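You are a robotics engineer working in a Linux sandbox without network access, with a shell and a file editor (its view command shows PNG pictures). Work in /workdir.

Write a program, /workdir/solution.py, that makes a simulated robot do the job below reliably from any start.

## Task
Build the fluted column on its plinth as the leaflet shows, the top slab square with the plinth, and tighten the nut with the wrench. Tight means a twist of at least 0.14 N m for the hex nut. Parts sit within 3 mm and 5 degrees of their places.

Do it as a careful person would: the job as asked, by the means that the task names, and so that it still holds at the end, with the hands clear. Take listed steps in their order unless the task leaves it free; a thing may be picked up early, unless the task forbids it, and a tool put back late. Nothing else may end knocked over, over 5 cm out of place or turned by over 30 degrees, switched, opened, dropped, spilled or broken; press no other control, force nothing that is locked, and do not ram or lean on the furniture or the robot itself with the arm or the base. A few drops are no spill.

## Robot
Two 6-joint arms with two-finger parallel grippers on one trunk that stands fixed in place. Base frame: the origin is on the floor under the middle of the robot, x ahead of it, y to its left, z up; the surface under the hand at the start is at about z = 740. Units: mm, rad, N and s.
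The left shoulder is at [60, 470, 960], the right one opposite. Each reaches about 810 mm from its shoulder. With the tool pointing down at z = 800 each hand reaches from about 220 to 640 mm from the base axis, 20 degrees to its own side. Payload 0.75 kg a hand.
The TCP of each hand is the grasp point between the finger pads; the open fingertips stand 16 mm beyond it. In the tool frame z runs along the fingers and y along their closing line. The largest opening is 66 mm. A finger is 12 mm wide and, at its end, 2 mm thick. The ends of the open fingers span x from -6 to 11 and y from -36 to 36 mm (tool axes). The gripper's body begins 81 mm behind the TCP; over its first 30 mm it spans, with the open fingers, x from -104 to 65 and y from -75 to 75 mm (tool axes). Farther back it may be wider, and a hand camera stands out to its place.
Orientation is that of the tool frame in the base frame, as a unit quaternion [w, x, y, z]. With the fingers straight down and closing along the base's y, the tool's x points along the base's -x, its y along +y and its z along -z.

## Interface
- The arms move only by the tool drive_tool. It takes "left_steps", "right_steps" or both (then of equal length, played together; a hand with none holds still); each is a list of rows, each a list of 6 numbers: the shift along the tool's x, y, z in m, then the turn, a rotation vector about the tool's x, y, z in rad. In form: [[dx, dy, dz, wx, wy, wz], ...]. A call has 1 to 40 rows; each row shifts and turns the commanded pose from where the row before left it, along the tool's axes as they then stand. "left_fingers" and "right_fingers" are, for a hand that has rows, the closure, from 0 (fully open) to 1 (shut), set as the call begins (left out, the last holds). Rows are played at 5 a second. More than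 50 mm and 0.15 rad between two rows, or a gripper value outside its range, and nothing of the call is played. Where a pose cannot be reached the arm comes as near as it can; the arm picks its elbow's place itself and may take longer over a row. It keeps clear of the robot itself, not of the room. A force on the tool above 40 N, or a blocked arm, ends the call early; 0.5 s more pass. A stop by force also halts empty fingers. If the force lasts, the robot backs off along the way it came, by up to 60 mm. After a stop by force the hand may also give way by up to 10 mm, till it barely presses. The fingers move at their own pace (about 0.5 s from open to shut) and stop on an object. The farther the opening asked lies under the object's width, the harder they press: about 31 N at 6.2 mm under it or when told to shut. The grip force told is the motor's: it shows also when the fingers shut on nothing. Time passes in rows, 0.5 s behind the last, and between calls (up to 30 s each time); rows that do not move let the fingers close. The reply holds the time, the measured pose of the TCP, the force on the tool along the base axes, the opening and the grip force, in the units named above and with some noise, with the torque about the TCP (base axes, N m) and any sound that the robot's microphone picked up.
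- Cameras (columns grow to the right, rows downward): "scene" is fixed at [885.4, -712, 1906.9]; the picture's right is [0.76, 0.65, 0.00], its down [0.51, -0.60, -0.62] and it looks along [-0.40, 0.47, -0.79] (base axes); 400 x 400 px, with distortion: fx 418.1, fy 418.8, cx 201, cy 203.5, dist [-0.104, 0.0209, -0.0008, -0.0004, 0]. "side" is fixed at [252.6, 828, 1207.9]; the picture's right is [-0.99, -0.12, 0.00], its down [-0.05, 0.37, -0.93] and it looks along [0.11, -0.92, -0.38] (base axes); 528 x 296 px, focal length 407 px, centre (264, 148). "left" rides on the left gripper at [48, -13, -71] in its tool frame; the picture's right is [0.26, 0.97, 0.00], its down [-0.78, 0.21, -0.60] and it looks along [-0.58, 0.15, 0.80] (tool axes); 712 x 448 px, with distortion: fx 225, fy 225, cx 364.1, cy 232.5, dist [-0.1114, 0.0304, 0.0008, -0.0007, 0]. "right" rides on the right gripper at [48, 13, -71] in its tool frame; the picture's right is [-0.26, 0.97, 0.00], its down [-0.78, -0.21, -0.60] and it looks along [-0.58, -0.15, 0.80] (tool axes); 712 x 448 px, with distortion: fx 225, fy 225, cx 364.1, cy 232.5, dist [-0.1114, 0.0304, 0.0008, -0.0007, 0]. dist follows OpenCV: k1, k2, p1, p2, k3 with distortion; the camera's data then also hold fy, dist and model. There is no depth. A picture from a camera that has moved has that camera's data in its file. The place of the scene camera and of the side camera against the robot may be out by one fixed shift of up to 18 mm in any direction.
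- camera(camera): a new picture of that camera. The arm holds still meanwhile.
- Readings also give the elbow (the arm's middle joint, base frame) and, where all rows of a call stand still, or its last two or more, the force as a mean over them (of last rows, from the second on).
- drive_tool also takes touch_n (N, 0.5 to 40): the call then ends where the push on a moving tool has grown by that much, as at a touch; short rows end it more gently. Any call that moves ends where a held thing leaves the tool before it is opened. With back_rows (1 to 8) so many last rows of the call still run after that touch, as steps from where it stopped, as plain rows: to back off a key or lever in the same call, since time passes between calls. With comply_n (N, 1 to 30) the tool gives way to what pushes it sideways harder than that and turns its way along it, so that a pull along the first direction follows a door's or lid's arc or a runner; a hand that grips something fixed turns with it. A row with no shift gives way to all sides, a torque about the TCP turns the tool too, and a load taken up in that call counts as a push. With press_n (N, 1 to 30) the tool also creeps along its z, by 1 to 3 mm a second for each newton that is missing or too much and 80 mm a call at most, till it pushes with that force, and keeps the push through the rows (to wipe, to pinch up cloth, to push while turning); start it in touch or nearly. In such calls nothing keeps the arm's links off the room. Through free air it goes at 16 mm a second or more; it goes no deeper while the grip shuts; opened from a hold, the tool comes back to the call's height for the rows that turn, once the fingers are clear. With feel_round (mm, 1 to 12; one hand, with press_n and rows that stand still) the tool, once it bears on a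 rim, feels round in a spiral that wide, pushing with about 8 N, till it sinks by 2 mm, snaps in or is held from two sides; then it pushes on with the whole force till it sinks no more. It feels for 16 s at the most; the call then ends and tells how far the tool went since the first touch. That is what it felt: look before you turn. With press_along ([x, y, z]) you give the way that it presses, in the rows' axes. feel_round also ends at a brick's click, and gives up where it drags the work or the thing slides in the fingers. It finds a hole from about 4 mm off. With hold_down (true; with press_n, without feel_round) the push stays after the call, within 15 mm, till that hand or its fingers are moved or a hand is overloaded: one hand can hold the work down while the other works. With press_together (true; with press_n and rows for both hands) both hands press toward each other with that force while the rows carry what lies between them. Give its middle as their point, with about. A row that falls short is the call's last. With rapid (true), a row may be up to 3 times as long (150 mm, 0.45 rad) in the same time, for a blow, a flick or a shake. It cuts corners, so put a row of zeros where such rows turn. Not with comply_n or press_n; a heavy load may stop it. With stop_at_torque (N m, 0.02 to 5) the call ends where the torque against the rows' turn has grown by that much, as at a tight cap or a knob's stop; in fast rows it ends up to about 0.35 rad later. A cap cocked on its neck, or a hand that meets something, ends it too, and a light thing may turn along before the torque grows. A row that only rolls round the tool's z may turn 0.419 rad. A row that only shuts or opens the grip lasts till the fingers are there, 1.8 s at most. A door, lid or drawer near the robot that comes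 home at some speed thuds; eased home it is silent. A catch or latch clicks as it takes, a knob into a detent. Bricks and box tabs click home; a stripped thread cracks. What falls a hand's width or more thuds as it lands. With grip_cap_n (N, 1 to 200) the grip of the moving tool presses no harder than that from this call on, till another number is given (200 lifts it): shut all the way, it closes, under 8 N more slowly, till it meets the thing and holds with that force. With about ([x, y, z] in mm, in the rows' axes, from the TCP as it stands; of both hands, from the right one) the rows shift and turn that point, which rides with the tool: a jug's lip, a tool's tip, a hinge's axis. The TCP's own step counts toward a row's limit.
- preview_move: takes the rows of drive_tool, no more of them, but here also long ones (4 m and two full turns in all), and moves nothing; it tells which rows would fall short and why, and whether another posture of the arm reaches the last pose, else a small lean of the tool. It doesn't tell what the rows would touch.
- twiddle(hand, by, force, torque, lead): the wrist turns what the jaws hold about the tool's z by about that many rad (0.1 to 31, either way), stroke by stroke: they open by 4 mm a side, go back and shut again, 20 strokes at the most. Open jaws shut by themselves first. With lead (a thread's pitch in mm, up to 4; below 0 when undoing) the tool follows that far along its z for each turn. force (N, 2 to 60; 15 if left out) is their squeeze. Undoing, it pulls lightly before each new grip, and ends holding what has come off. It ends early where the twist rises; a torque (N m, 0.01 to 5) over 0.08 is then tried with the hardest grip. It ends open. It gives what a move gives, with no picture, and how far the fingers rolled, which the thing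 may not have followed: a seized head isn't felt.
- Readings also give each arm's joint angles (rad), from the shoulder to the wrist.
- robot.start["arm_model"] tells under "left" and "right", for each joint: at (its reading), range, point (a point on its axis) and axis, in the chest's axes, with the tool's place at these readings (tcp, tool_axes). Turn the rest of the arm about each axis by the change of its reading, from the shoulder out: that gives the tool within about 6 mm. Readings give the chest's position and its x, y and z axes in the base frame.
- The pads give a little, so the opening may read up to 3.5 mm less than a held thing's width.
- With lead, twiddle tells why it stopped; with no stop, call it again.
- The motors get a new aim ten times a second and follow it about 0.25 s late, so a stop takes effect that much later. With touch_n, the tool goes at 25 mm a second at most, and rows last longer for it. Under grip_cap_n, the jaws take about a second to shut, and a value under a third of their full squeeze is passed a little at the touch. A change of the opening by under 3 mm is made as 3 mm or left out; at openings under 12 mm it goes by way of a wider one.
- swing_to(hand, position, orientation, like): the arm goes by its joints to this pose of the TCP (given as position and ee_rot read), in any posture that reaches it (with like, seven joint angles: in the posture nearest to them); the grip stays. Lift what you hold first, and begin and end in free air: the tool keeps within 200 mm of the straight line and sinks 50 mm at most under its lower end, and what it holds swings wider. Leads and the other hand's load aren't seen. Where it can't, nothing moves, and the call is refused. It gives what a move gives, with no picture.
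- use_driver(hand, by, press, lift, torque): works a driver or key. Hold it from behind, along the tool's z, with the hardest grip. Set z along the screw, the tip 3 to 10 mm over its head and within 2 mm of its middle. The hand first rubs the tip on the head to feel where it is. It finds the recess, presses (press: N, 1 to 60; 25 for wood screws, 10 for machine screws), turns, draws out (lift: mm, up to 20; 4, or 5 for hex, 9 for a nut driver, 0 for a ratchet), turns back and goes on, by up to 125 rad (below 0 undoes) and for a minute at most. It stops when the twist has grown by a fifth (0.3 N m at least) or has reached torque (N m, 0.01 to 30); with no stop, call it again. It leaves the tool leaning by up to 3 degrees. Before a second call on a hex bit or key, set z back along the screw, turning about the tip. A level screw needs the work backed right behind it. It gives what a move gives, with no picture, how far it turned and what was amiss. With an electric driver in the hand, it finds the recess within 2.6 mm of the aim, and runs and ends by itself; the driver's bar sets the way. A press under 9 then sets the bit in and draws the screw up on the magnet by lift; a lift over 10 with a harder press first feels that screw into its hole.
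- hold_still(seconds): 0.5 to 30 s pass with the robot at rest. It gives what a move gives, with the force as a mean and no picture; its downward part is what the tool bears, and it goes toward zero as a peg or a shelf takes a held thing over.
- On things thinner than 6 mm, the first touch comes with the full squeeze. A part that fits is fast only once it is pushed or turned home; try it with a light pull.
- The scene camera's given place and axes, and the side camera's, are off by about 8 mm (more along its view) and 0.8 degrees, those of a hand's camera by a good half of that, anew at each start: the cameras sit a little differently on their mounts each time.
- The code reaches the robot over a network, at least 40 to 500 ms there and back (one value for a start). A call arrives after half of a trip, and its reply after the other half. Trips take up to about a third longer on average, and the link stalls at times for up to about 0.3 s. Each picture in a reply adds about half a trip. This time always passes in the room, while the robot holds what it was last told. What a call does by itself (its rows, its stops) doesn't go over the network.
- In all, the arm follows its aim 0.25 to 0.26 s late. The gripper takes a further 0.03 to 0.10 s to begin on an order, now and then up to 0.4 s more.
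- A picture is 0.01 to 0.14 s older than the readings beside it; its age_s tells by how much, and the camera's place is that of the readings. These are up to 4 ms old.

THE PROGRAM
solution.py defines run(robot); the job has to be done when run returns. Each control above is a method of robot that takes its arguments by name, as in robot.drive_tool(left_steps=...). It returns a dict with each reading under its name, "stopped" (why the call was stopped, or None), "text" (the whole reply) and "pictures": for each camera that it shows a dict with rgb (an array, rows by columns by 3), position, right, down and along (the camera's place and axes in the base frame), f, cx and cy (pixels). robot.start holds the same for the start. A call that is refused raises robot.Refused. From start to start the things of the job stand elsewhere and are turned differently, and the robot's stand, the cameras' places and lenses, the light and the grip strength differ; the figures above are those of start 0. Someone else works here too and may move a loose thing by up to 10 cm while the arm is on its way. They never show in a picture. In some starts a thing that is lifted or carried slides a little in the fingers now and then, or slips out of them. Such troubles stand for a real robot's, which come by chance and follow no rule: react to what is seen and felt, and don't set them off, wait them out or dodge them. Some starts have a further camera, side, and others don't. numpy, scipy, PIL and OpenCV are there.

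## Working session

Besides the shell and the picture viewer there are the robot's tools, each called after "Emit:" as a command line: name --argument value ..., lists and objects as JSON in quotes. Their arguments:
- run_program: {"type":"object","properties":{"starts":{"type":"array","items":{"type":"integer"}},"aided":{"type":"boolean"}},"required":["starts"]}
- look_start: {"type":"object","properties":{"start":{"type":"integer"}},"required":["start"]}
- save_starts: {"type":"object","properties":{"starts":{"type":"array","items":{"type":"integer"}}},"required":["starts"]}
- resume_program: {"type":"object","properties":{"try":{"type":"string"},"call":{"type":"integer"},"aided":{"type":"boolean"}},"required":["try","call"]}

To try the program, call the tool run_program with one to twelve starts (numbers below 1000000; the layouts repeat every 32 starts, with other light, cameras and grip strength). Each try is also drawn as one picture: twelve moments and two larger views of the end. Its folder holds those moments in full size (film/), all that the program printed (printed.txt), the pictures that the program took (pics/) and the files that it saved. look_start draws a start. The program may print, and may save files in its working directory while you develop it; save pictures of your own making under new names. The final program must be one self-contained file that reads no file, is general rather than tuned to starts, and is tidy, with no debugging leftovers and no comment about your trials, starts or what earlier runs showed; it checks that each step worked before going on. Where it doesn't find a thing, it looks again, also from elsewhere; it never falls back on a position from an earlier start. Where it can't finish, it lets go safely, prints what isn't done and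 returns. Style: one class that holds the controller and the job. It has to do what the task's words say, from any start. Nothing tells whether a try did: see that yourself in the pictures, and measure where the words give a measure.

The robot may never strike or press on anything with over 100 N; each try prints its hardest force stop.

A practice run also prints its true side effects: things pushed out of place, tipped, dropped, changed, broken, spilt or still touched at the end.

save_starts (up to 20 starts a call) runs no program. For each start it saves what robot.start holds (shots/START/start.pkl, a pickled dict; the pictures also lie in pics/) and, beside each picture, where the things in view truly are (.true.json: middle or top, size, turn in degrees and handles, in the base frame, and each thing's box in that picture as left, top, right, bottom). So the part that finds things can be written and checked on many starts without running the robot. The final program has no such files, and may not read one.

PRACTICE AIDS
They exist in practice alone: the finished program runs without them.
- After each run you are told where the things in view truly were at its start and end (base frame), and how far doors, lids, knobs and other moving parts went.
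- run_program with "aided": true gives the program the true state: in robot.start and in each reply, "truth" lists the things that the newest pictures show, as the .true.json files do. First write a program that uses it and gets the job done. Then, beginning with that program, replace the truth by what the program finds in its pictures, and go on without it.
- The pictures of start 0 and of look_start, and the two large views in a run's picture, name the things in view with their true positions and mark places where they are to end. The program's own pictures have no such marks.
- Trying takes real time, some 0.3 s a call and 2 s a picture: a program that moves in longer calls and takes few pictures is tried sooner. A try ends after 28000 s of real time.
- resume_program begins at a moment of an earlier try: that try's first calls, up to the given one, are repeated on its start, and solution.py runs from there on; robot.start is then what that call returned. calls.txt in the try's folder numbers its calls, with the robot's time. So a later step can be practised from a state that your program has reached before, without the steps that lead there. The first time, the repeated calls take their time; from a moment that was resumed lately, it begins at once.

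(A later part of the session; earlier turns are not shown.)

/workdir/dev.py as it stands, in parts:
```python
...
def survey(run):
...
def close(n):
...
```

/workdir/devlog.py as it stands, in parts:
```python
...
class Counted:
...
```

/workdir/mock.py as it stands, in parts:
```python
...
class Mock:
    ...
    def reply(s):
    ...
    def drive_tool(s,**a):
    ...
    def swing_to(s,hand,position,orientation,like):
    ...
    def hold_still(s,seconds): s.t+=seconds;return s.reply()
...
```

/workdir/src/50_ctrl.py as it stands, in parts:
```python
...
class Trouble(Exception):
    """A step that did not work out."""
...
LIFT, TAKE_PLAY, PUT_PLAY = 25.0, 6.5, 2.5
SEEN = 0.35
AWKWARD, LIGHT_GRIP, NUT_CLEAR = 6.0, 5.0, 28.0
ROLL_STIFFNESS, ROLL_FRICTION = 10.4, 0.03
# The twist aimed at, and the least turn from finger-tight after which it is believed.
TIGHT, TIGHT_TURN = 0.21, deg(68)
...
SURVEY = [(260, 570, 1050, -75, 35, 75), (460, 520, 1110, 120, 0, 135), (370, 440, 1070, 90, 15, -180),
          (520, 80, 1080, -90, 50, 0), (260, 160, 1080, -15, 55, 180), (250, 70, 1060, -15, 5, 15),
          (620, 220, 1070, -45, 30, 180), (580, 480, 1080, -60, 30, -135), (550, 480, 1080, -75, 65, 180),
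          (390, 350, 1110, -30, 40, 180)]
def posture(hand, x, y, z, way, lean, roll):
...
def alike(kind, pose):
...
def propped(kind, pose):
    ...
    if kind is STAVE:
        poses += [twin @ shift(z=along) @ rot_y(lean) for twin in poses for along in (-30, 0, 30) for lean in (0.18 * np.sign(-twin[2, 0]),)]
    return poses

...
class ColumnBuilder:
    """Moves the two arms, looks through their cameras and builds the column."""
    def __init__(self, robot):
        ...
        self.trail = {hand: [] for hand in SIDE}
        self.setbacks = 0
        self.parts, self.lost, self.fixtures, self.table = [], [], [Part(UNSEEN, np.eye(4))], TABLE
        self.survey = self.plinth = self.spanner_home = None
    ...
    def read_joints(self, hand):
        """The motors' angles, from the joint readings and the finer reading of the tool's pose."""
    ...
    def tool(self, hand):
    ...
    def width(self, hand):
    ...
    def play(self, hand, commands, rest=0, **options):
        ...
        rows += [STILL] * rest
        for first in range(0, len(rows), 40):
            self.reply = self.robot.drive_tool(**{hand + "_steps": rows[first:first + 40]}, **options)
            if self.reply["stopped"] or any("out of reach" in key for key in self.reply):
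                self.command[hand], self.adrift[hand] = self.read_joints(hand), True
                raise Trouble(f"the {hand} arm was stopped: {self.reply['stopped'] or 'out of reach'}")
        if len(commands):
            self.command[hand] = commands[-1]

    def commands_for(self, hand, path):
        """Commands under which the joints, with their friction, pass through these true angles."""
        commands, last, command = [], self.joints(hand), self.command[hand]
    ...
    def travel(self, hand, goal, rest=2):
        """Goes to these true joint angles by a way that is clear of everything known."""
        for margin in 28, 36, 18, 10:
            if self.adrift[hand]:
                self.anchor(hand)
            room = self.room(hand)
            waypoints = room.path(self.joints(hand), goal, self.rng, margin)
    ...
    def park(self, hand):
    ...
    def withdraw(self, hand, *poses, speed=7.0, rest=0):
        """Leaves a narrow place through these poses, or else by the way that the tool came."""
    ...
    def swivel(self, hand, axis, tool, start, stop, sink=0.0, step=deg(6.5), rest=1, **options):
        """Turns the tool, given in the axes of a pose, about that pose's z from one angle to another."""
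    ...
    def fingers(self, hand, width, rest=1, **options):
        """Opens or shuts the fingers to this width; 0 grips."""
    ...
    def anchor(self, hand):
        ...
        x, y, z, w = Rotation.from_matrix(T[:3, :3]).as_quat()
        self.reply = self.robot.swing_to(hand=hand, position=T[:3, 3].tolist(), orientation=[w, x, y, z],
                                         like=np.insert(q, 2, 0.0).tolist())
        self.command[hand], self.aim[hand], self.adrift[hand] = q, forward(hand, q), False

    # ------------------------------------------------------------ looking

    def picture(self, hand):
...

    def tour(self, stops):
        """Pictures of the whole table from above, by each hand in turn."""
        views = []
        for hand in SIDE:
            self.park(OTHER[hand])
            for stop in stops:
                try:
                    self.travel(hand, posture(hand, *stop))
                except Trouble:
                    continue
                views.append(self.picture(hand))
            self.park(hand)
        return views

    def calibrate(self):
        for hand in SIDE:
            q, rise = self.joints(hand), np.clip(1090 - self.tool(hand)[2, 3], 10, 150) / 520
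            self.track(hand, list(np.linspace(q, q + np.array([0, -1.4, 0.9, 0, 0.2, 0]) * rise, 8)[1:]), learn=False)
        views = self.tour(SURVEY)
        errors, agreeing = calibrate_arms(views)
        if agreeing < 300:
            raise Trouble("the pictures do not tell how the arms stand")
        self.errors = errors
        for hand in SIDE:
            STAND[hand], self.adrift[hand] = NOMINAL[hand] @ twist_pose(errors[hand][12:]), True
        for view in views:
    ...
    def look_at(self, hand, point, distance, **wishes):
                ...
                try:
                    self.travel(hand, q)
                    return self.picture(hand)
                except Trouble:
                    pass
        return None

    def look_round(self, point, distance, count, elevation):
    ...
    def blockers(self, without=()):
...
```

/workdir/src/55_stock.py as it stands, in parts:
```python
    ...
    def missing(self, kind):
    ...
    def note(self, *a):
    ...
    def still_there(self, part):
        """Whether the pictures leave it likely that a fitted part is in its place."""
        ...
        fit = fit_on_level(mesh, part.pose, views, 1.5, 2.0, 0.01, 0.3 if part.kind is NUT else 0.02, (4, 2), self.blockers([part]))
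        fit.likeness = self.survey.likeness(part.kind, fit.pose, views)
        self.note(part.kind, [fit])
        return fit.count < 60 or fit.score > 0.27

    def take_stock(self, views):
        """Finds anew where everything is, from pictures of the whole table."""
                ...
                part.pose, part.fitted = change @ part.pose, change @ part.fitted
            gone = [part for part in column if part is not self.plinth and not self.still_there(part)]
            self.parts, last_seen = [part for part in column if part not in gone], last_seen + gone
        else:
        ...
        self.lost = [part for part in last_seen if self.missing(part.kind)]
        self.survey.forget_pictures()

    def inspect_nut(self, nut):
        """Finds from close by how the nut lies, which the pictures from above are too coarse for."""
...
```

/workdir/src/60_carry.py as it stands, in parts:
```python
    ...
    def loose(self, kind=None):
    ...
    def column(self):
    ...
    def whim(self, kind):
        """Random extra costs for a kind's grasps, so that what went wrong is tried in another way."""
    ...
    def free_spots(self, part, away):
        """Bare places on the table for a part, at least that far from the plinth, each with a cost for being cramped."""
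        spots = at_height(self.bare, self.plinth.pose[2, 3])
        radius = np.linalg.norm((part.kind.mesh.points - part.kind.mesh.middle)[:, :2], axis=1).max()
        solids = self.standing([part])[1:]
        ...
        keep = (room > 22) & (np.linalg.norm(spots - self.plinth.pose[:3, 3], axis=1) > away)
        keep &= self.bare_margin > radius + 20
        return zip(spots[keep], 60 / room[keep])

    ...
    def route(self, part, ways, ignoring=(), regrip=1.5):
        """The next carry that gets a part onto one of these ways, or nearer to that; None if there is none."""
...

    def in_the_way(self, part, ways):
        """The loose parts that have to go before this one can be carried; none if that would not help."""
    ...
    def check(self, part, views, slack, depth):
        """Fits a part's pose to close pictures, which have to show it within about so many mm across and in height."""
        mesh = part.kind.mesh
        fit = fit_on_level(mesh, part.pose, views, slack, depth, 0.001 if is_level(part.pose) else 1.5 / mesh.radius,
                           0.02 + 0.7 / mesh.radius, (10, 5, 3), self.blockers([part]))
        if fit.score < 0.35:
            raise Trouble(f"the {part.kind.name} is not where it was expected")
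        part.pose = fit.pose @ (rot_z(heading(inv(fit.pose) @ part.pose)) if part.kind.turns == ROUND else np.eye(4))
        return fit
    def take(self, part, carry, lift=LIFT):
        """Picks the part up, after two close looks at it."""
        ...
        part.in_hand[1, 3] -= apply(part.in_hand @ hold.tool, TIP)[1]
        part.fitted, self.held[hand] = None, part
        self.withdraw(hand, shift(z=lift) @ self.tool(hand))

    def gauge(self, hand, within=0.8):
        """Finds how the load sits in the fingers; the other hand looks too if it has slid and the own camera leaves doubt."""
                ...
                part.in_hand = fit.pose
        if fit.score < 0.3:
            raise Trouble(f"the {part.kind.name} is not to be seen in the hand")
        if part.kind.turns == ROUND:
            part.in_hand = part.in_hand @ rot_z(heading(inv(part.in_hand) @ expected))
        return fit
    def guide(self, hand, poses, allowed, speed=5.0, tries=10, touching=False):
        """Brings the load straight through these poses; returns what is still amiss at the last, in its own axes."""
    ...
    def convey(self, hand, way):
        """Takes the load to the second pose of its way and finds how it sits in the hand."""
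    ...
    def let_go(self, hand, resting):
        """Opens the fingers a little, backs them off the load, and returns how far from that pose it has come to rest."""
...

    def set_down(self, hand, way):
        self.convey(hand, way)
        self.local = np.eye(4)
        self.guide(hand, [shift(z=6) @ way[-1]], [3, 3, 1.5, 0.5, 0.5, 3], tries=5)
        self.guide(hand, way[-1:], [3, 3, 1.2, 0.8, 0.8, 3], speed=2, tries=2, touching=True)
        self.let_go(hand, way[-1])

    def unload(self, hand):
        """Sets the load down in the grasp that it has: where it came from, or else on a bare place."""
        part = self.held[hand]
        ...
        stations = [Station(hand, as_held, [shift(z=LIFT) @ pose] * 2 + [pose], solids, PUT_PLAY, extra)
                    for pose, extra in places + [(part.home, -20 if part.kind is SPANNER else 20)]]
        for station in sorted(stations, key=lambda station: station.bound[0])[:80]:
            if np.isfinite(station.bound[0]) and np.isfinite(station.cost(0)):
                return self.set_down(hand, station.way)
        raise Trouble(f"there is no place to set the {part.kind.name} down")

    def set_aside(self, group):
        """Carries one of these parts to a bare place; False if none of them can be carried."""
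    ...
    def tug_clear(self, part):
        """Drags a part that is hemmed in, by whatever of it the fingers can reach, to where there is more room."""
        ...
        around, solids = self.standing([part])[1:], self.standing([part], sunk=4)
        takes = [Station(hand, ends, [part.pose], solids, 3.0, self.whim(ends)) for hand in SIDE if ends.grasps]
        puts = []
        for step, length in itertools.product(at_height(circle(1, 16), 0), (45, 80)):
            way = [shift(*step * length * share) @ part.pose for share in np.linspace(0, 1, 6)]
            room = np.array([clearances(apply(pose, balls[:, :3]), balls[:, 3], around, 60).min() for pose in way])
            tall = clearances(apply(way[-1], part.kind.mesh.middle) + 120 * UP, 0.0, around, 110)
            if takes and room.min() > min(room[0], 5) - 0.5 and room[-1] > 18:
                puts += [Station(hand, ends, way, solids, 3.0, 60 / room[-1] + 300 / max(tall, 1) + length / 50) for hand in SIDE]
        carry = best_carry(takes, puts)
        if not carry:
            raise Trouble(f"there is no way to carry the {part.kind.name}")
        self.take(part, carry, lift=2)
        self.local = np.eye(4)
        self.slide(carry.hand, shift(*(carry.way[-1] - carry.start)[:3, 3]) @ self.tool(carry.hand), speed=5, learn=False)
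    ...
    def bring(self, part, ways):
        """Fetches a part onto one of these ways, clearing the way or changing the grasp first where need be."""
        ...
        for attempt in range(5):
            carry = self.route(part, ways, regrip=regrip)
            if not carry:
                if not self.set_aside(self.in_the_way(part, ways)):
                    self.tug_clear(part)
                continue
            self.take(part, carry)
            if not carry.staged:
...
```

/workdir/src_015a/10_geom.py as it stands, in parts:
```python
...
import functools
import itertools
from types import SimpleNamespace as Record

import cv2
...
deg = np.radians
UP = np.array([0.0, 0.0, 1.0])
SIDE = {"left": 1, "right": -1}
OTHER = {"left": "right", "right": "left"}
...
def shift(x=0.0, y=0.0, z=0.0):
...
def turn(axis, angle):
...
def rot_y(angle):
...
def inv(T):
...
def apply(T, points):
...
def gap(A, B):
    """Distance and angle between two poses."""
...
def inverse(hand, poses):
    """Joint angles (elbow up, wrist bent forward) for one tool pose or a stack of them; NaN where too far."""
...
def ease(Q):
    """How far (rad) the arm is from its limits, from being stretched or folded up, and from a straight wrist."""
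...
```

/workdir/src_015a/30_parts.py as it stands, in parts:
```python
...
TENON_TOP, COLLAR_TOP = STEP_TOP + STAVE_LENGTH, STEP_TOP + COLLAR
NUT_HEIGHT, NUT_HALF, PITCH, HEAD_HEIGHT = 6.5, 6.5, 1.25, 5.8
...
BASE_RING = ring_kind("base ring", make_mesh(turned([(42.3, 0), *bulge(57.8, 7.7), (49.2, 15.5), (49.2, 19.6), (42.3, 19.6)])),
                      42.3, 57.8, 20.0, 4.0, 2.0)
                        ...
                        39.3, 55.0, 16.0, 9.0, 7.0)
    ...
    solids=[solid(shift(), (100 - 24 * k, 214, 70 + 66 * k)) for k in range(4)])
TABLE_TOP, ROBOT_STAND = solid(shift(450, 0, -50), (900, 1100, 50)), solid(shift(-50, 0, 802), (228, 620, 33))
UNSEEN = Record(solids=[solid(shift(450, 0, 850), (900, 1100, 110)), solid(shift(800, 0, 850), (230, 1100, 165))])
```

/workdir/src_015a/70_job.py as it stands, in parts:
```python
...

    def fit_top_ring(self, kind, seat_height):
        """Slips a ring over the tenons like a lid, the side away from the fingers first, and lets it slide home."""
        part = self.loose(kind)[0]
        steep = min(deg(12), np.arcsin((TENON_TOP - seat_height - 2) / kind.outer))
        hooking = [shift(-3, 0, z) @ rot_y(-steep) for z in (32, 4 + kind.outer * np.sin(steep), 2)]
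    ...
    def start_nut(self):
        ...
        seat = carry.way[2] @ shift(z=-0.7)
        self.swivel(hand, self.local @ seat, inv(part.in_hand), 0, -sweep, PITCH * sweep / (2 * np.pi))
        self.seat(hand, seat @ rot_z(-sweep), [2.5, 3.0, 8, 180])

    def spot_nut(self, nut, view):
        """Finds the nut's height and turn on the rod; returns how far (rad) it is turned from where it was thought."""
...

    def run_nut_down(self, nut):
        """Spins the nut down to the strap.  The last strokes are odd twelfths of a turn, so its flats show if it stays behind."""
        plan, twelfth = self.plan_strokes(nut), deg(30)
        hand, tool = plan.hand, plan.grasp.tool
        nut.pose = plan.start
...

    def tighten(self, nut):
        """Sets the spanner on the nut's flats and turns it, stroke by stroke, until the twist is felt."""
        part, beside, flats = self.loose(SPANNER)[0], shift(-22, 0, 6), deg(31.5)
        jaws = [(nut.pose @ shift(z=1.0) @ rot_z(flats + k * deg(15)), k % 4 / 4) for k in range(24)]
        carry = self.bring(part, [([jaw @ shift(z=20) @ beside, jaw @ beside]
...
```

```bash
cd /workdir && (python3 t51.py 0 4 51 63 38 39 45 52 65 72 > o1.txt 2>&1 & python3 t51.py 75 73 79 81 83 86 92 93 71 84 > o2.txt 2>&1; wait); cat o1.txt o2.txt | grep -v "rack\|tool board\|leaflet" | cut -c1-260
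```

```text
== start 0 cpu 13 missing [] plinth [413.78  -6.54 740.02] 0.3
  !nut         [ 0.5  0.5 -0.3] yaw 18 tilt 0/0 [[0.57, 'L0.62 n210']]
   rejected {'base ring': ['0.32'], 'flared ring': ['0.41'], 'spanner': ['0.36', '0.15', '0.43'], 'strap': ['0.22', '0.38', '0.08']}
== start 4 cpu 14 missing [] plinth [558.46 -64.13 736.8 ] -0.2
  !nut         [-0.5 -0.9  0.2] yaw 27 tilt 0/0 [[0.6, 'L0.45 n161']]
   rejected {'base ring': ['0.34'], 'flared ring': ['0.40'], 'spanner': ['0.35', '0.35', '0.51/0.48 n442 [-178   -5   17    0    0  -77]'], 'strap': ['0.35']}
== start 51 cpu 18 missing [] plinth [514.42 -13.19 741.78] -0.1
  !nut         [ 0.5  0.1 -1. ] yaw 22 tilt 0/0 [[0.62, 'L0.61 n166']]
   rejected {'base ring': ['0.33'], 'flared ring': ['0.41'], 'spanner': ['0.34', '0.33', '0.22'], 'strap': ['0.57/0.69 n350 [-120   55   13    6  -11   96]'], 'stave': ['0.52/0.69 n449 [-247 -213    8  -81  -61  -81]']}
== start 63 cpu 19 missing [] plinth [471.24  41.64 741.46] 0.2
  !nut         [-1.6  0.  -0.8] yaw 25 tilt 0/0 [[0.52, 'L0.51 n174']]
   rejected {'stave': ['0.31', '0.46/0.89 n379 [ 36 107   8   4 -90   4]'], 'base ring': ['0.38'], 'flared ring': ['0.44'], 'top slab': ['-0.44'], 'spanner': ['0.45/0.61 n657 [-179   -9   16    0    0  -75]', '0.42', '0.37'], 'strap': ['0.43', '0.39']}
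== start 38 cpu 14 missing [] plinth [517.4   -8.57 739.66] 0.1
  !nut         [-0.2 -0.2 -0.5] yaw 22 tilt 0/0 [[0.55, 'L0.54 n201']]
   rejected {'base ring': ['0.32'], 'flared ring': ['0.46/0.72 n899 [-182 -213    5    8    4  -36]'], 'spanner': ['0.25', '0.43', '0.44'], 'strap': ['0.51/0.67 n387 [  17 -196   17    0    0   61]', '0.38']}
== start 39 cpu 14 missing [] plinth [414.86 -12.32 737.03] -0.2
   spanner     no truth [232.94  40.4  761.12] [[0.63, 0.5, 'L0.59 n608']]
  !nut         [-1.1 -0.2  1.1] yaw -14 tilt 0/2 [[0.56, 'L0.46 n186']]
   rejected {'base ring': ['0.29'], 'flared ring': ['0.46/0.73 n777 [-176 -163    5   -8    1   17]'], 'spanner': ['0.32', '0.48/0.41 n336 [ 439 -401    6   28   21  103]', '0.45'], 'strap': ['0.36', '0.40']}
== start 45 cpu 14 missing [] plinth [465.92  41.75 737.18] 0.1
  !nut         [-0.8 -0.6  0.6] yaw -26 tilt 0/0 [[0.62, 'L0.55 n205']]
   rejected {'base ring': ['0.32'], 'flared ring': ['0.48/0.74 n808 [-135 -212    6   -4   -9    3]'], 'spanner': ['0.50/0.58 n628 [-179  -38   17    0    0  -77]', '0.50/0.61 n611 [-178  -10   18    0    0  -77]', '0.39'], 'strap': ['0.10', '0.56/0.91 n385 [-
== start 52 cpu 15 missing [] plinth [ 466.89 -106.05  738.74] 0.2
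  !nut         [-1.2 -0.5  0.5] yaw -14 tilt 0/0 [[0.57, 'L0.60 n208']]
   rejected {'base ring': ['0.35'], 'flared ring': ['0.41'], 'spanner': ['0.47/0.50 n621 [-180  -41   16    0    0  -77]', '0.50/0.64 n571 [-178   -8   17    0    0  -77]', '0.12'], 'strap': ['0.47/0.66 n360 [ 10 -94   1   0   0   1]', '0.32']}
== start 65 cpu 15 missing [] plinth [465.39 238.69 738.38] -0.0
  !nut         [-0.7  0.5 -0.6] yaw -10 tilt 19/57 [[0.59, 'L0.60 n199']]
   rejected {'stave': ['-0.83', '-0.68'], 'base ring': ['0.34'], 'flared ring': ['0.47/0.82 n778 [-136 -244    1    0    0   -9]'], 'spanner': ['0.30', '0.51/0.56 n724 [-179  -37   17    0    0  -76]', '0.27'], 'strap': ['0.34', '0.26', '0.14']}
== start 72 cpu 14 missing [] plinth [468.09  43.73 740.23] 0.4
   rejected {'stave': ['-0.77'], 'base ring': ['0.31'], 'flared ring': ['0.44'], 'spanner': ['0.36', '0.43', '0.48/0.60 n645 [-177   -8   16    0    0  -76]'], 'strap': ['0.06', '0.25']}
rss 322
== start 75 cpu 19 missing [] plinth [461.4   39.78 740.02] 0.0
  !nut         [0.8 0.7 0.3] yaw 8 tilt 0/0 [[0.59, 'L0.61 n205']]
   rejected {'base ring': ['0.32'], 'flared ring': ['0.42'], 'spanner': ['0.38', '0.09', '0.19'], 'strap': ['0.37'], 'stave': ['0.55/0.94 n362 [ 18  95   7  -2 -90  -2]', '0.45/0.97 n556 [-142 -187   39  -82   75   75]']}
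== start 73 cpu 13 missing [] plinth [462.82  41.85 737.32] 0.1
  !nut         [-0.4 -1.   0.8] yaw -20 tilt 0/0 [[0.6, 'L0.70 n207']]
   rejected {'base ring': ['0.30'], 'flared ring': ['0.48/0.83 n835 [-177 -158    3    0    0    4]'], 'spanner': ['0.28', '0.31', '0.49/0.51 n584 [-177  -10   18    0    0  -76]'], 'strap': ['0.37', '0.52/0.60 n404 [   2 -160   17    0    0   28]', '0.30']}
== start 79 cpu 14 missing [] plinth [462.88 -18.03 739.14] -1.1
  !nut         [0.9 1.  0.9] yaw 13 tilt 0/0 [[0.51, 'L0.55 n189']]
   rejected {'base ring': ['0.34'], 'flared ring': ['0.43'], 'spanner': ['0.38', '0.40', '0.44'], 'strap': ['0.42']}
== start 81 cpu 13 missing [] plinth [455.75  95.88 735.13] 0.4
  !nut         [-0.9 -0.9 -0.1] yaw -20 tilt 43/51 [[0.6, 'L0.52 n168']]
   rejected {'base ring': ['0.33'], 'flared ring': ['0.52/0.77 n749 [-126 -184    4    3   -6   -2]'], 'spanner': ['0.52/0.47 n612 [-171  -57   17    0    0  -76]', '0.02', '0.48/0.56 n659 [-169  -26   17    0    0  -75]'], 'strap': ['0.39']}
== start 83 cpu 18 missing [] plinth [513.62 -12.83 742.42] -0.0
  !nut         [ 0.2  1.6 -0.7] yaw 24 tilt 0/0 [[0.54, 'L0.59 n150']]
   rejected {'base ring': ['0.39'], 'flared ring': ['0.41'], 'spanner': ['0.25', '0.47/0.51 n613 [-181  153   14   -5   -4  103]', '0.32'], 'strap': ['0.49/0.63 n336 [-120   50   13   -3   -7   94]'], 'stave': ['0.41']}
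== start 86 cpu 14 missing [] plinth [513.23  40.73 735.56] -0.0
  !spanner     [-2.6  0.9  2.5] yaw -1 tilt 0/2 [[0.62, 0.47, 'L0.55 n590']]
   nut         no truth [373.82  -2.84 752.52] [[0.66, 'L0.40 n190']]
   rejected {'base ring': ['0.32'], 'flared ring': ['0.46/0.79 n715 [-151 -158    3    0    0    2]'], 'spanner': ['0.30', '0.36', '0.46/0.41 n563 [-182  -42   19    0    0  -77]'], 'strap': ['0.39', '0.35']}
== start 92 cpu 14 missing [] plinth [470.92  33.84 738.69] -0.5
  !nut         [-0.5 -0.3  1. ] yaw 14 tilt 0/0 [[0.55, 'L0.50 n214']]
   rejected {'base ring': ['0.31'], 'flared ring': ['0.46/0.80 n780 [-111 -183    2    0    0   -9]'], 'spanner': ['0.48/0.55 n647 [-178   -9   17    0    0  -76]', '0.44', '0.34'], 'strap': ['0.35']}
== start 93 cpu 13 missing [] plinth [516.25  37.49 741.75] -0.3
  !nut         [-0.2 -0.8 -1.2] yaw 17 tilt 0/0 [[0.59, 'L0.58 n196']]
   rejected {'base ring': ['0.32'], 'flared ring': ['0.49/0.76 n816 [-143 -235    5    6   -3    4]'], 'spanner': ['0.31', '0.34', '0.43'], 'strap': ['0.37']}
== start 71 cpu 14 missing [] plinth [414.87 -12.55 736.58] -0.1
  !spanner     [-1.9  0.7  2.3] yaw -1 tilt 0/2 [[0.62, 0.51, 'L0.70 n617']]
  !nut         [-0.8  0.6  1.1] yaw 11 tilt 0/2 [[0.56, 'L0.51 n180']]
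   rejected {'base ring': ['0.32'], 'flared ring': ['0.47/0.72 n730 [-175 -161    4   -5    0    5]'], 'spanner': ['0.46/0.56 n569 [-180  107   18    0    0  100]', '0.48/0.60 n614 [-178   -9   18    0    0  -77]', '0.35'], 'strap': ['0.42', '0.39']}
== start 84 cpu 15 missing [] plinth [ 465.77 -106.56  738.45] 0.1
  !nut         [ 0.1  0.3 -1.9] yaw -3 tilt 3/0 [[0.63, 'L0.74 n201']]
   rejected {'stave': ['0.24'], 'base ring': ['0.31'], 'flared ring': ['0.39'], 'spanner': ['0.50/0.58 n594 [-181  145   17    0    0  102]', '0.32'], 'strap': ['0.38']}
rss 320
```

```bash
cd /workdir && python3 - <<'EOF'
def rep(p,*pairs):
    s=open(p).read()
    for a,b in zip(pairs[::2],pairs[1::2]):
        assert s.count(a)==1,(p,a,s.count(a));s=s.replace(a,b)
    open(p,'w').write(s)
rep('src/10_geom.py','import itertools\n','import itertools\nfrom contextlib import suppress\n')
rep('src/50_ctrl.py',
'''        poses += [twin @ shift(z=along) @ rot_y(lean) for twin in poses for along in (-30, 0, 30) for lean in (0.18 * np.sign(-twin[2, 0]),)]
''','''        poses += [twin @ shift(z=along) @ rot_y(0.18 * np.sign(-twin[2, 0])) for twin in poses for along in (-30, 0, 30)]
''',
'''    def tour(self, stops):
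        """Pictures of the whole table from above, by each hand in turn."""
        views = []
        for hand in SIDE:
            self.park(OTHER[hand])
            for stop in stops:
                try:
                    self.travel(hand, posture(hand, *stop))
                except Trouble:
                    continue
                views.append(self.picture(hand))
            self.park(hand)
        return views
''','''    def tour(self, scatter=0.0):
        """Pictures of the whole table from above, by each hand in turn; with scatter, from places a little off the usual ones."""
        views = []
        for hand in SIDE:
            self.park(OTHER[hand])
            for stop in SURVEY:
                q = posture(hand, *stop + scatter * self.rng.uniform(-1, 1, 6) * [30, 30, 10, 12, 5, 12])
                with suppress(Trouble):
                    self.travel(hand, q if ease(q) > 0 else posture(hand, *stop))
                    views.append(self.picture(hand))
            self.park(hand)
        return views
''',
'''        views = self.tour(SURVEY)
''','''        views = self.tour(scatter=min(self.setbacks, 1))
''',
'''    def calibrate(self):
        for hand in SIDE:
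''','''    def calibrate(self):
        """Lifts the hands, tours the table and works out from the pictures where the arms and cameras truly are."""
        for hand in SIDE:
''',
'''SEEN = 0.35
''','''SEEN = 0.35
MOST_STEPS, MOST_SETBACKS = 45, 6
SPOTS = np.array([(x, y) for x in range(230, 760, 45) for y in range(-600, 601, 45)], float)
''',
'''        self.setbacks = 0
''','''        self.setbacks, self.calibrated, self.in_doubt = 0, False, True
''',
'''        self.errors = errors
        for hand in SIDE:
''','''        self.errors, self.calibrated = errors, True
        for hand in SIDE:
''',
'''        for first in range(0, len(rows), 40):
            self.reply = self.robot.drive_tool(**{hand + "_steps": rows[first:first + 40]}, **options)
            if self.reply["stopped"] or any("out of reach" in key for key in self.reply):
                self.command[hand], self.adrift[hand] = self.read_joints(hand), True
                raise Trouble(f"the {hand} arm was stopped: {self.reply['stopped'] or 'out of reach'}")
''','''        for first in range(0, len(rows), 40):
            try:
                self.reply = self.robot.drive_tool(**{hand + "_steps": rows[first:first + 40]}, **options)
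                hitch = self.reply["stopped"] or next((key for key in self.reply if "out of reach" in key), None)
            except self.robot.Refused as refusal:
                hitch = str(refusal)
            if hitch:
                self.command[hand], self.adrift[hand] = self.read_joints(hand), True
                raise Trouble(f"the {hand} arm was stopped: {hitch}")
''',
'''        self.reply = self.robot.swing_to(hand=hand, position=T[:3, 3].tolist(), orientation=[w, x, y, z],
                                         like=np.insert(q, 2, 0.0).tolist())
''','''        try:
            self.reply = self.robot.swing_to(hand=hand, position=T[:3, 3].tolist(), orientation=[w, x, y, z],
                                             like=np.insert(q, 2, 0.0).tolist())
        except self.robot.Refused:
            q = self.read_joints(hand)
''',
'''        """Goes to these true joint angles by a way that is clear of everything known."""
        for margin in 28, 36, 18, 10:
''','''        """Goes to these true joint angles by a way that is clear of everything known."""
        if np.isnan(goal).any():
            raise Trouble(f"the {hand} arm cannot reach that far")
        for margin in 28, 36, 18, 10:
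''',
'''                try:
                    self.travel(hand, q)
                    return self.picture(hand)
                except Trouble:
                    pass
''','''                with suppress(Trouble):
                    self.travel(hand, q)
                    return self.picture(hand)
''')
rep('src/55_stock.py',
'''            gone = [part for part in column if part is not self.plinth and not self.still_there(part)]
''','''            topmost = max((part.kind for part in column), key=LEAFLET_ORDER.index)
            gone = [part for part in column[1:] if part.kind is topmost and not self.still_there(part)]
''',
'''        self.survey.forget_pictures()
''','''        self.snug &= any(part.kind is NUT for part in self.column())
        self.survey.forget_pictures()
''',
'''        fit.likeness = self.survey.likeness(part.kind, fit.pose, views)
        self.note(part.kind, [fit])
        return fit.count < 60 or fit.score > 0.27
''','''        fit.likeness = self.survey.likeness(part.kind, fit.pose, views)
        self.note(part.kind, [fit])
        return fit.count < 60 or (fit.score > 0.27 and fit.likeness > 0.12)
''')
rep('src/30_parts.py','''TABLE_TOP, ROBOT''','''LEAFLET_ORDER = [PLINTH, BASE_RING, STAVE, NECK_RING, FLARED_RING, SLAB, STRAP, NUT]
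TABLE_TOP, ROBOT''')
rep('src/60_carry.py',
'''        spots = at_height(self.bare, self.plinth.pose[2, 3])
''','''        spots = at_height(SPOTS, self.table)
''',
'''        keep &= self.bare_margin > radius + 20
''','''        keep &= self.survey.margin(spots) > radius + 20
''',
'''    def in_the_way(self, part, ways):''','''    def burdens(self, part):
        """The loose parts that lie on this one."""
        raised = [s for z in range(6, 25, 4) for s in moved(part.kind.solids, shift(z=z) @ part.pose)]
        return [other for other in self.loose()
                if other is not part and clearances(apply(other.pose, other.kind.balls[:, :3]), 0.0, raised, 3).min() < 2.5
                and apply(other.pose, other.kind.mesh.middle)[2] > apply(part.pose, part.kind.mesh.middle)[2] - 3]

    def in_the_way(self, part, ways):''',
'''        mesh = part.kind.mesh
        fit = fit_on_level(mesh, part.pose, views, slack, depth, 0.001 if is_level(part.pose) else 1.5 / mesh.radius,
                           0.02 + 0.7 / mesh.radius, (10, 5, 3), self.blockers([part]))
        if fit.score < 0.35:
''','''        mesh = part.kind.mesh
        across = np.linalg.norm(((mesh.points - mesh.middle) @ part.pose[:2, :3].T), axis=1).max()
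        fit = fit_on_level(mesh, part.pose, views, slack, depth, 0.001 if is_level(part.pose) else 1.5 / mesh.radius,
                           0.02 + 0.6 * slack / across, (10, 5, 3), self.blockers([part]))
        if fit.score < SEEN:
''',
'''        part.fitted, self.held[hand] = None, part
''','''        part.fitted, self.held[hand] = None, part
        if part.kind is SPANNER and self.spanner_home is None:
            self.spanner_home = part.pose
''',
'''        if fit.score < 0.3:
            raise Trouble(f"the {part.kind.name} is not to be seen in the hand")
''','''        if fit.score < 0.3:
            part.in_hand = expected
            raise Trouble(f"the {part.kind.name} is not to be seen in the hand")
''',
'''    def set_down(self, hand, way):
        self.convey(hand, way)
        self.local = np.eye(4)
        self.guide(hand, [shift(z=6) @ way[-1]], [3, 3, 1.5, 0.5, 0.5, 3], tries=5)
        self.guide(hand, way[-1:], [3, 3, 1.2, 0.8, 0.8, 3], speed=2, tries=2, touching=True)
        self.let_go(hand, way[-1])
''','''    def lower(self, hand, resting):
        self.local = np.eye(4)
        self.guide(hand, [shift(z=6) @ resting], [3, 3, 1.5, 0.5, 0.5, 3], tries=5)
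        self.guide(hand, [resting], [3, 3, 1.2, 0.8, 0.8, 3], speed=2, tries=2, touching=True)
        self.let_go(hand, resting)

    def set_down(self, hand, way):
        self.convey(hand, way)
        self.lower(hand, way[-1])
''',
'''        """Sets the load down in the grasp that it has: where it came from, or else on a bare place."""''',
'''        """Sets the load down in the grasp that it has: the spanner where it was first found, else on a bare place if there is one."""''',
'''[(part.home, -20 if part.kind is SPANNER else 20)]]''','''[(self.spanner_home, -20) if part.kind is SPANNER else (part.pose, 20)]]''',
'''                return self.set_down(hand, station.way)
''','''                self.travel(hand, inverse(hand, station.way[0] @ inv(part.in_hand)))
                with suppress(Trouble):
                    self.gauge(hand)
                return self.lower(hand, station.way[-1])
''',
'''        takes = [Station(hand, ends, [part.pose], solids, 3.0, self.whim(ends)) for hand in SIDE if ends.grasps]
        puts = []
        for step, length in itertools.product(at_height(circle(1, 16), 0), (45, 80)):
            way = [shift(*step * length * share) @ part.pose for share in np.linspace(0, 1, 6)]
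            room = np.array([clearances(apply(pose, balls[:, :3]), balls[:, 3], around, 60).min() for pose in way])
            tall = clearances(apply(way[-1], part.kind.mesh.middle) + 120 * UP, 0.0, around, 110)
            if takes and room.min() > min(room[0], 5) - 0.5 and room[-1] > 18:
                puts += [Station(hand, ends, way, solids, 3.0, 60 / room[-1] + 300 / max(tall, 1) + length / 50) for hand in SIDE]
        carry = best_carry(takes, puts)
        if not carry:
            raise Trouble(f"there is no way to carry the {part.kind.name}")
        self.take(part, carry, lift=2)
''','''        drags, carries = [], []
        for step, length in itertools.product(at_height(circle(1, 16), 0), (25, 45, 80)):
            way = [shift(*step * length * share) for share in np.linspace(0, 1, 6)]
            room = np.array([clearances(apply(T @ part.pose, balls[:, :3]), balls[:, 3], around, 60).min() for T in way])
            middle = apply(way[-1] @ part.pose, part.kind.mesh.middle)
            if room.min() > min(room[0], 5) - 0.5 and room[-1] > 18 and self.survey.margin(middle) > part.kind.mesh.radius:
                drags.append((way, 60 / room[-1] + 300 / max(clearances(middle + 120 * UP, 0.0, around, 110), 1) + length / 50))
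        for pose in alike(part.kind, part.pose) if ends.grasps else []:
            carries.append(best_carry([Station(hand, ends, [pose], solids, 3.0, self.whim(ends)) for hand in SIDE],
                                      [Station(hand, ends, [T @ pose for T in way], solids, 3.0, cost)
                                       for way, cost in drags for hand in SIDE]))
        carry = min(filter(None, carries), key=lambda carry: carry.cost, default=None)
        if not carry:
            raise Trouble(f"there is no way to carry the {part.kind.name}")
        self.take(part, carry, lift=2)
''',
'''            carry = self.route(part, ways, regrip=regrip)
            if not carry:
                if not self.set_aside(self.in_the_way(part, ways)):
                    self.tug_clear(part)
                continue
''','''            if part.kind is NUT:
                self.inspect_nut(part)
            burdens = self.burdens(part)
            carry = None if burdens else self.route(part, ways, regrip=regrip)
            if not carry:
                if not self.set_aside(burdens or self.in_the_way(part, ways)):
                    self.tug_clear(burdens[0] if burdens else part)
                continue
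''')
rep('src/70_job.py',
'''    def fit_top_ring(self, kind, seat_height):
        """Slips a ring over the tenons like a lid, the side away from the fingers first, and lets it slide home."""
        part = self.loose(kind)[0]
''','''    def fit_top_ring(self, kind):
        """Slips a ring over the tenons like a lid, the side away from the fingers first, and lets it slide home."""
        part = self.loose(kind)[0]
        seat_height = COLLAR_TOP + sum(below.height for below in LEAFLET_ORDER[LEAFLET_ORDER.index(NECK_RING):LEAFLET_ORDER.index(kind)])
''',
'''        self.swivel(hand, self.local @ seat, inv(part.in_hand), 0, -sweep, PITCH * sweep / (2 * np.pi))
''','''        with suppress(Trouble):
            self.swivel(hand, self.local @ seat, inv(part.in_hand), 0, -sweep, PITCH * sweep / (2 * np.pi))
''',
'''    def run_nut_down(self, nut):''','''    def run_nut_down(self):''',
'''        plan, twelfth = self.plan_strokes(nut), deg(30)
''','''        nut = self.nut_on_rod()
        plan, twelfth = self.plan_strokes(nut), deg(30)
''',
'''    def spot_nut(self, nut, view):''','''    def nut_on_rod(self):
        return next(part for part in self.column() if part.kind is NUT)

    def spot_nut(self, nut, view):''',
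'''    def tighten(self, nut):''','''    def tighten(self):''',
'''        part, beside, flats = self.loose(SPANNER)[0], shift(-22, 0, 6), deg(31.5)
''','''        nut, part, beside, flats = self.nut_on_rod(), self.loose(SPANNER)[0], shift(-22, 0, 6), deg(31.5)
''')
open('src/80_run.py','w').write('''
    def return_spanner(self):
        carry = self.bring(self.loose(SPANNER)[0], [([shift(z=LIFT) @ self.spanner_home] * 2 + [self.spanner_home], 0)])
        self.lower(carry.hand, self.spanner_home)

    # ------------------------------------------------------------ the job as a whole

    def spanner_is_home(self):
        if self.spanner_home is None:
            return True
        return any(part.in_hand is None and np.less(gap(part.pose, self.spanner_home), (25, 0.2)).all() for part in self.loose(SPANNER))

    def steps_left(self):
        """What is still to do, in the leaflet's order: in words, the kind of thing that it takes, and how."""
        methods = {BASE_RING.name: self.fit_base_ring, STAVE.name: self.fit_stave, STRAP.name: self.fit_strap, NUT.name: self.start_nut}
        steps = [(f"fit the {kind.name}", kind, methods.get(kind.name, functools.partial(self.fit_top_ring, kind)))
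                 for kind in LEAFLET_ORDER[1:] for count in range(self.missing(kind) + len(self.loose(kind)))]
        steps += [("run the nut down", NUT, self.run_nut_down)] * (not self.snug)
        steps += [("tighten the nut", SPANNER, self.tighten)] * (not self.tight)
        return steps + [("put the spanner back", SPANNER, self.return_spanner)] * (not self.spanner_is_home())

    def free_hand(self, hand):
        """After a step went wrong: backs the hand out, sets down what it still holds, and parks it."""
        load = self.held[hand]
        if load:
            self.reply = self.robot.hold_still(seconds=1.0)
            if self.width(hand) < 4:
                load.pose, load.in_hand, self.held[hand] = self.tool(hand) @ load.in_hand, None, None
                self.parts.remove(load)
                self.lost.append(load)
        elif self.width(hand) >= 4 and self.reply[hand + "_finger_force"] > 2:
            self.fingers(hand, self.width(hand) + 12, rest=3, grip_cap_n=200)
        with suppress(Trouble):
            self.withdraw(hand)
        if self.held[hand]:
            with suppress(Trouble):
                self.unload(hand)
        self.park(hand)
        if self.held[hand]:
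            raise Trouble(f"the {load.kind.name} could not be set down")
        self.fingers(hand, OPEN, grip_cap_n=200)

    def free_hands(self):
        for hand in sorted(SIDE, key=lambda hand: self.tool(hand)[2, 3]):
            self.free_hand(hand)

    def advance(self):
        """Does the next step, looking over the table first if anything is in doubt."""
        if not self.calibrated:
            self.take_stock(self.calibrate())
        elif self.in_doubt:
            self.free_hands()
            self.take_stock(self.tour(scatter=1.0))
        self.in_doubt, before = False, self.steps_left()
        if not before:
            return
        words, kind, step = before[0]
        if not self.loose(kind) and step != self.run_nut_down:
            raise Trouble(f"no {kind.name} is to be seen")
        step()
        if [words for words, _, _ in self.steps_left()] == [words for words, _, _ in before]:
            self.setbacks += 1
            print(f"Could not {words} this time.")
        else:
            self.setbacks = 0

    def build(self):
        for attempt in range(MOST_STEPS):
            if not self.steps_left() or self.setbacks > MOST_SETBACKS:
                break
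            try:
                self.advance()
            except Trouble as trouble:
                self.setbacks, self.in_doubt = self.setbacks + 1, True
                print(f"Looking again, because {trouble}.")
        for attempt in range(3):
            with suppress(Trouble):
                self.free_hands()
                break
        left = dict.fromkeys(words for words, _, _ in self.steps_left())
        print("Not done: " + ", ".join(left) + "." if left else "The column is built and its nut is tight.")


def run(robot):
    ColumnBuilder(robot).build()
''')
EOF
grep -n "kind is\b" src/*.py | wc -l; python3 build.py final
```

```text
21
2147 lines
```

```bash
cd /workdir && sed -i 's/            if not self.steps_left() or self.setbacks > MOST_SETBACKS:/            if not (self.steps_left() or self.in_doubt) or self.setbacks > MOST_SETBACKS:/' src/80_run.py && cat > t65.py <<'EOF'
"""dry run of the whole job on detected poses: t65.py starts"""
exec(open('t63.py').read().split("if __name__")[0])
def prepare(n):
    b,truth=restore(n);nut=b.loose(NUT)[0]
    if glob.glob(f'runs/*_start{n}/close.pkl'):
        f='v/nut_%d.pkl'%n
        if not os.path.exists(f):
            W=close(n);b.look_round=lambda *a:W;b.inspect_nut(nut);pickle.dump(nut.pose,open(f,'wb'));del b.look_round
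        nut.pose=pickle.load(open(f,'rb'))
    STAND.update(NOMINAL);m=Mock([]);b2=ColumnBuilder(Counted(m))
    for k in 'G table parts fixtures plinth survey'.split(): setattr(b2,k,getattr(b,k))
    return b2,m
ALL=[prepare(int(n)) for n in sys.argv[1:]]
exec('_fit=fit_pose'+open('mock.py').read().split('_fit=fit_pose')[1])
for k in('fit_pose','best_fit'): setattr(sys.modules['dev'],k,globals()[k])
def rig(b,m):
    b.rest_error=lambda h,q,r:np.zeros(6);b.log=[];tk=b.take;b.calibrated=True;b.in_doubt=False
    def take(p,c,**k): m.next_width=c.grasp.width;b.log.append('%s%s%s%+.0f(%.1f)'%({'stave':'','base ring':'BR','neck ring':'| NR','flared ring':'FR','top slab':'SL','strap':'ST','nut':'NU','spanner':'SP'}[p.kind.name],('~' if k else '*' if c.staged else '')+c.hand[0],'' if p.kind is not STAVE else 'B' if c.grasp.width>20 else 'A',np.degrees(c.grasp.lean),c.cost));tk(p,c,**k)
    b.take=take;b.inspect_nut=lambda n:None;b.take_stock=lambda v:b.log.append('[stock]');b.tour=lambda **k:[]
    def down():
        nut=b.nut_on_rod();nut.pose=nut.fitted=b.on_plinth(STRAP_TOP)@rot_z(.7);p=b.plan_strokes(nut);b.log.append('sweep %.0f lean %.0f'%(np.degrees(p.sweep),np.degrees(p.grasp.lean)));b.snug=True
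    b.run_nut_down=down;b.twist_felt=lambda h:b.turned/deg(300)
    tug=b.tug_clear
    def tug_clear(p):
        tug(p)
        if p.kind is NUT: p.pose=levelled(NUT.mesh,shift(*p.pose[:3,3])@rot_z(heading(p.pose)),b.table+5)
    b.tug_clear=tug_clear
    sys.modules['dev'].print=lambda *a:b.log.append('[%s]'%a[0])
if __name__=='__main__':
  for n,(b,m) in zip(sys.argv[1:],ALL):
    rig(b,m);t0=time.process_time();b.build()
    print(n,b.plinth.pose[:2,3].round(),' '.join(b.log),'calls',b.robot.n,'t %.0f cpu %.0f'%(m.t,time.process_time()-t0),flush=True)
EOF
(timeout 560 python3 t65.py 0 51 63 38 39 45 65 > o1.txt 2>&1 & timeout 560 python3 t65.py 75 4 81 86 84 93 83 > o2.txt 2>&1; wait); cat o1.txt o2.txt
```

```text
0 [414.  -7.] BRr-30(5.4) lA-30(2.6) lA-30(2.6) lA-20(2.7) lA-20(2.8) rA-50(4.7) lA-40(5.3) lA-50(6.3) *lB-50(8.8) rA-20(2.9) | NRr-20(3.3) FRr-20(2.7) SLr+20(2.7) STl+20(3.0) NUl-30(6.4) sweep 120 lean -40 SPl+0(4.4) [The column is built and its nut is tight.] calls 331 t 575 cpu 7
51 [514. -13.] BRr-30(5.4) lA-40(2.8) lA+30(3.8) lA-40(3.8) rB-50(4.6) lB-40(7.1) lA-60(7.8) *lB-30(8.9) lA-40(4.0) [Looking again, because there is no way to carry the stave.] [stock] [Looking again, because there is no way to carry the stave.] [stock] [Looking again, because there is no way to carry the stave.] [stock] [Looking again, because there is no way to carry the stave.] [stock] [Looking again, because there is no way to carry the stave.] [stock] [Looking again, because there is no way to carry the stave.] [stock] [Looking again, because there is no way to carry the stave.] [Not done: fit the stave, fit the neck ring, fit the flared ring, fit the top slab, fit the strap, fit the nut, run the nut down, tighten the nut.] calls 185 t 310 cpu 7
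63 [471.  42.] BRr-30(5.5) lA-30(2.7) lA+20(2.7) lA-20(2.7) lA-20(2.9) lA-40(4.6) lA-50(4.8) *lB-50(10.1) rA-40(4.1) [Looking again, because there is no way to carry the stave.] [stock] [Looking again, because there is no way to carry the stave.] [stock] [Looking again, because there is no way to carry the stave.] [stock] [Looking again, because there is no way to carry the stave.] [stock] [Looking again, because there is no way to carry the stave.] [stock] [Looking again, because there is no way to carry the stave.] [stock] [Looking again, because there is no way to carry the stave.] [Not done: fit the stave, fit the neck ring, fit the flared ring, fit the top slab, fit the strap, fit the nut, run the nut down, tighten the nut.] calls 184 t 311 cpu 6
38 [517.  -9.] BRr-30(5.5) lA-40(3.0) lA-40(3.0) lA-40(3.4) lA-30(4.0) lB-40(7.4) [Looking again, because there is no way to carry the stave.] [stock] [Looking again, because there is no way to carry the stave.] [stock] [Looking again, because there is no way to carry the stave.] [stock] [Looking again, because there is no way to carry the stave.] [stock] [Looking again, because there is no way to carry the stave.] [stock] [Looking again, because there is no way to carry the stave.] [stock] [Looking again, because there is no way to carry the stave.] [Not done: fit the stave, fit the neck ring, fit the flared ring, fit the top slab, fit the strap, fit the nut, run the nut down, tighten the nut.] calls 128 t 204 cpu 4
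39 [415. -12.] BRr-30(5.3) lA-30(2.5) lA-30(2.6) rA-20(3.0) lA-30(2.7) rA-40(3.6) lA-30(4.1) lA-20(4.2) lA-50(4.7) | NRr-20(3.3) ST*r-20(5.1) FRr-20(2.7) SLr-30(2.6) STr-30(2.7) NUr-30(3.6) sweep 120 lean -40 [Looking again, because there is no way to carry the spanner.] [stock] [Looking again, because there is no way to carry the spanner.] [stock] [Looking again, because there is no way to carry the spanner.] [stock] [Looking again, because there is no way to carry the spanner.] [stock] [Looking again, because there is no way to carry the spanner.] [stock] [Looking again, because there is no way to carry the spanner.] [stock] [Looking again, because there is no way to carry the spanner.] [Not done: tighten the nut.] calls 307 t 525 cpu 9
45 [466.  42.] BRr-30(5.5) lA+20(2.6) lA-20(3.1) lA-20(3.2) lA-20(2.8) rA-60(4.3) lA-40(4.5) lB-30(7.3) *lB-40(9.2) rA-30(3.7) | NRr-30(3.8) FRr-30(3.4) SLr-40(3.2) STl-30(2.8) NUl-30(4.5) sweep 120 lean -30 SPl-10(3.3) [The column is built and its nut is tight.] calls 333 t 579 cpu 6
65 [465. 239.] BRl-30(5.2) lA+10(2.3) lA-20(2.3) lA-20(2.4) lA-10(2.4) lA-10(2.4) lA-10(2.5) lA+10(2.7) *lB-30(7.4) lA-10(2.6) | NRl-40(5.8) FRl-30(3.5) SL*r+10(6.5) SLl-20(2.7) STl-30(2.4) NU~l+60(10.4) NUl-10(2.7) sweep 180 lean 0 SPl+10(2.7) [The column is built and its nut is tight.] calls 356 t 632 cpu 13
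75 [461.  40.] *rB-30(4.4) BRr-30(5.5) lA-30(2.5) lA-30(2.6) lA-20(2.6) lA-20(3.3) lA-10(3.7) rA+30(4.7) *lB-40(8.9) lA-30(4.0) [Looking again, because there is no way to carry the stave.] [stock] [Looking again, because there is no way to carry the stave.] [stock] [Looking again, because there is no way to carry the stave.] [stock] [Looking again, because there is no way to carry the stave.] [stock] [Looking again, because there is no way to carry the stave.] [stock] [Looking again, because there is no way to carry the stave.] [stock] [Looking again, because there is no way to carry the stave.] [Not done: fit the stave, fit the neck ring, fit the flared ring, fit the top slab, fit the strap, fit the nut, run the nut down, tighten the nut.] calls 202 t 344 cpu 7
4 [558. -64.] BRr-30(5.4) rA-40(3.0) rA-40(3.3) lA-50(3.4) rA-50(4.8) lA-50(5.5) lA-60(6.3) lB-40(7.2) *lB-50(20.5) rA+60(11.7) | NRr-30(3.8) FRr-30(3.5) SLr-40(3.7) STr-50(3.8) NUr-30(6.1) sweep 60 lean -40 SP*r-20(8.6) SPr-30(4.8) SPr-20(2.9) [The column is built and its nut is tight.] calls 371 t 667 cpu 7
81 [456.  96.] BRl-30(6.1) lA-30(2.4) lA-20(2.4) lA-30(2.6) lA-10(2.7) lA+10(2.7) lA-10(3.1) lA-20(3.2) *lB-40(9.9) rA-40(4.5) | NRr-40(4.2) FRr-40(3.9) SLr-50(3.8) STl+20(5.3) NUl-30(4.7) sweep 180 lean 0 SPl+0(2.8) [The column is built and its nut is tight.] calls 327 t 585 cpu 6
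86 [513.  41.] BRr-30(6.7) lA-40(2.6) lA-30(2.9) lA-30(3.0) rA-40(3.4) lA-20(3.6) lA-50(4.8) lA-60(6.6) *lB-50(10.8) rA-40(4.3) | NRr-40(4.1) FRr-40(3.8) SLr-50(4.3) [Looking again, because there is no way to carry the strap.] [stock] [Looking again, because there is no way to carry the strap.] [stock] [Looking again, because there is no way to carry the strap.] [stock] [Looking again, because there is no way to carry the strap.] [stock] [Looking again, because there is no way to carry the strap.] [stock] [Looking again, because there is no way to carry the strap.] [stock] [Looking again, because there is no way to carry the strap.] [Not done: fit the strap, fit the nut, run the nut down, tighten the nut.] calls 263 t 448 cpu 8
84 [ 466. -107.] BRr-30(5.4) rA-30(2.7) rA-40(3.2) rA-10(3.2) lA-50(3.9) lA-50(4.1) rA-40(4.5) lA-40(4.8) lB-40(7.2) | NRr-20(3.1) FRr+10(2.6) SLr-10(2.6) ST~r-40(9.6) STr-40(3.0) NUr-20(3.0) sweep 180 lean 0 SPr+10(3.1) [The column is built and its nut is tight.] calls 327 t 584 cpu 6
93 [516.  37.] BRr-30(7.3) lA-30(2.6) lA-30(2.7) lA-40(3.0) lA-50(5.2) lA-40(2.8) lA-50(5.4) lB-30(6.8) [Looking again, because there is no way to carry the stave.] [stock] [Looking again, because there is no way to carry the stave.] [stock] [Looking again, because there is no way to carry the stave.] [stock] [Looking again, because there is no way to carry the stave.] [stock] [Looking again, because there is no way to carry the stave.] [stock] [Looking again, because there is no way to carry the stave.] [stock] [Looking again, because there is no way to carry the stave.] [Not done: fit the stave, fit the neck ring, fit the flared ring, fit the top slab, fit the strap, fit the nut, run the nut down, tighten the nut.] calls 164 t 263 cpu 5
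83 [514. -13.] BRr-30(5.4) lA-40(2.8) lA+30(3.8) lA-40(3.8) rB-50(4.6) lB-40(7.2) lA-60(7.2) *lB-30(8.9) lA-40(4.0) [Looking again, because there is no way to carry the stave.] [stock] [Looking again, because there is no way to carry the stave.] [stock] [Looking again, because there is no way to carry the stave.] [stock] [Looking again, because there is no way to carry the stave.] [stock] [Looking again, because there is no way to carry the stave.] [stock] [Looking again, because there is no way to carry the stave.] [stock] [Looking again, because there is no way to carry the stave.] [Not done: fit the stave, fit the neck ring, fit the flared ring, fit the top slab, fit the strap, fit the nut, run the nut down, tighten the nut.] calls 185 t 309 cpu 5
```

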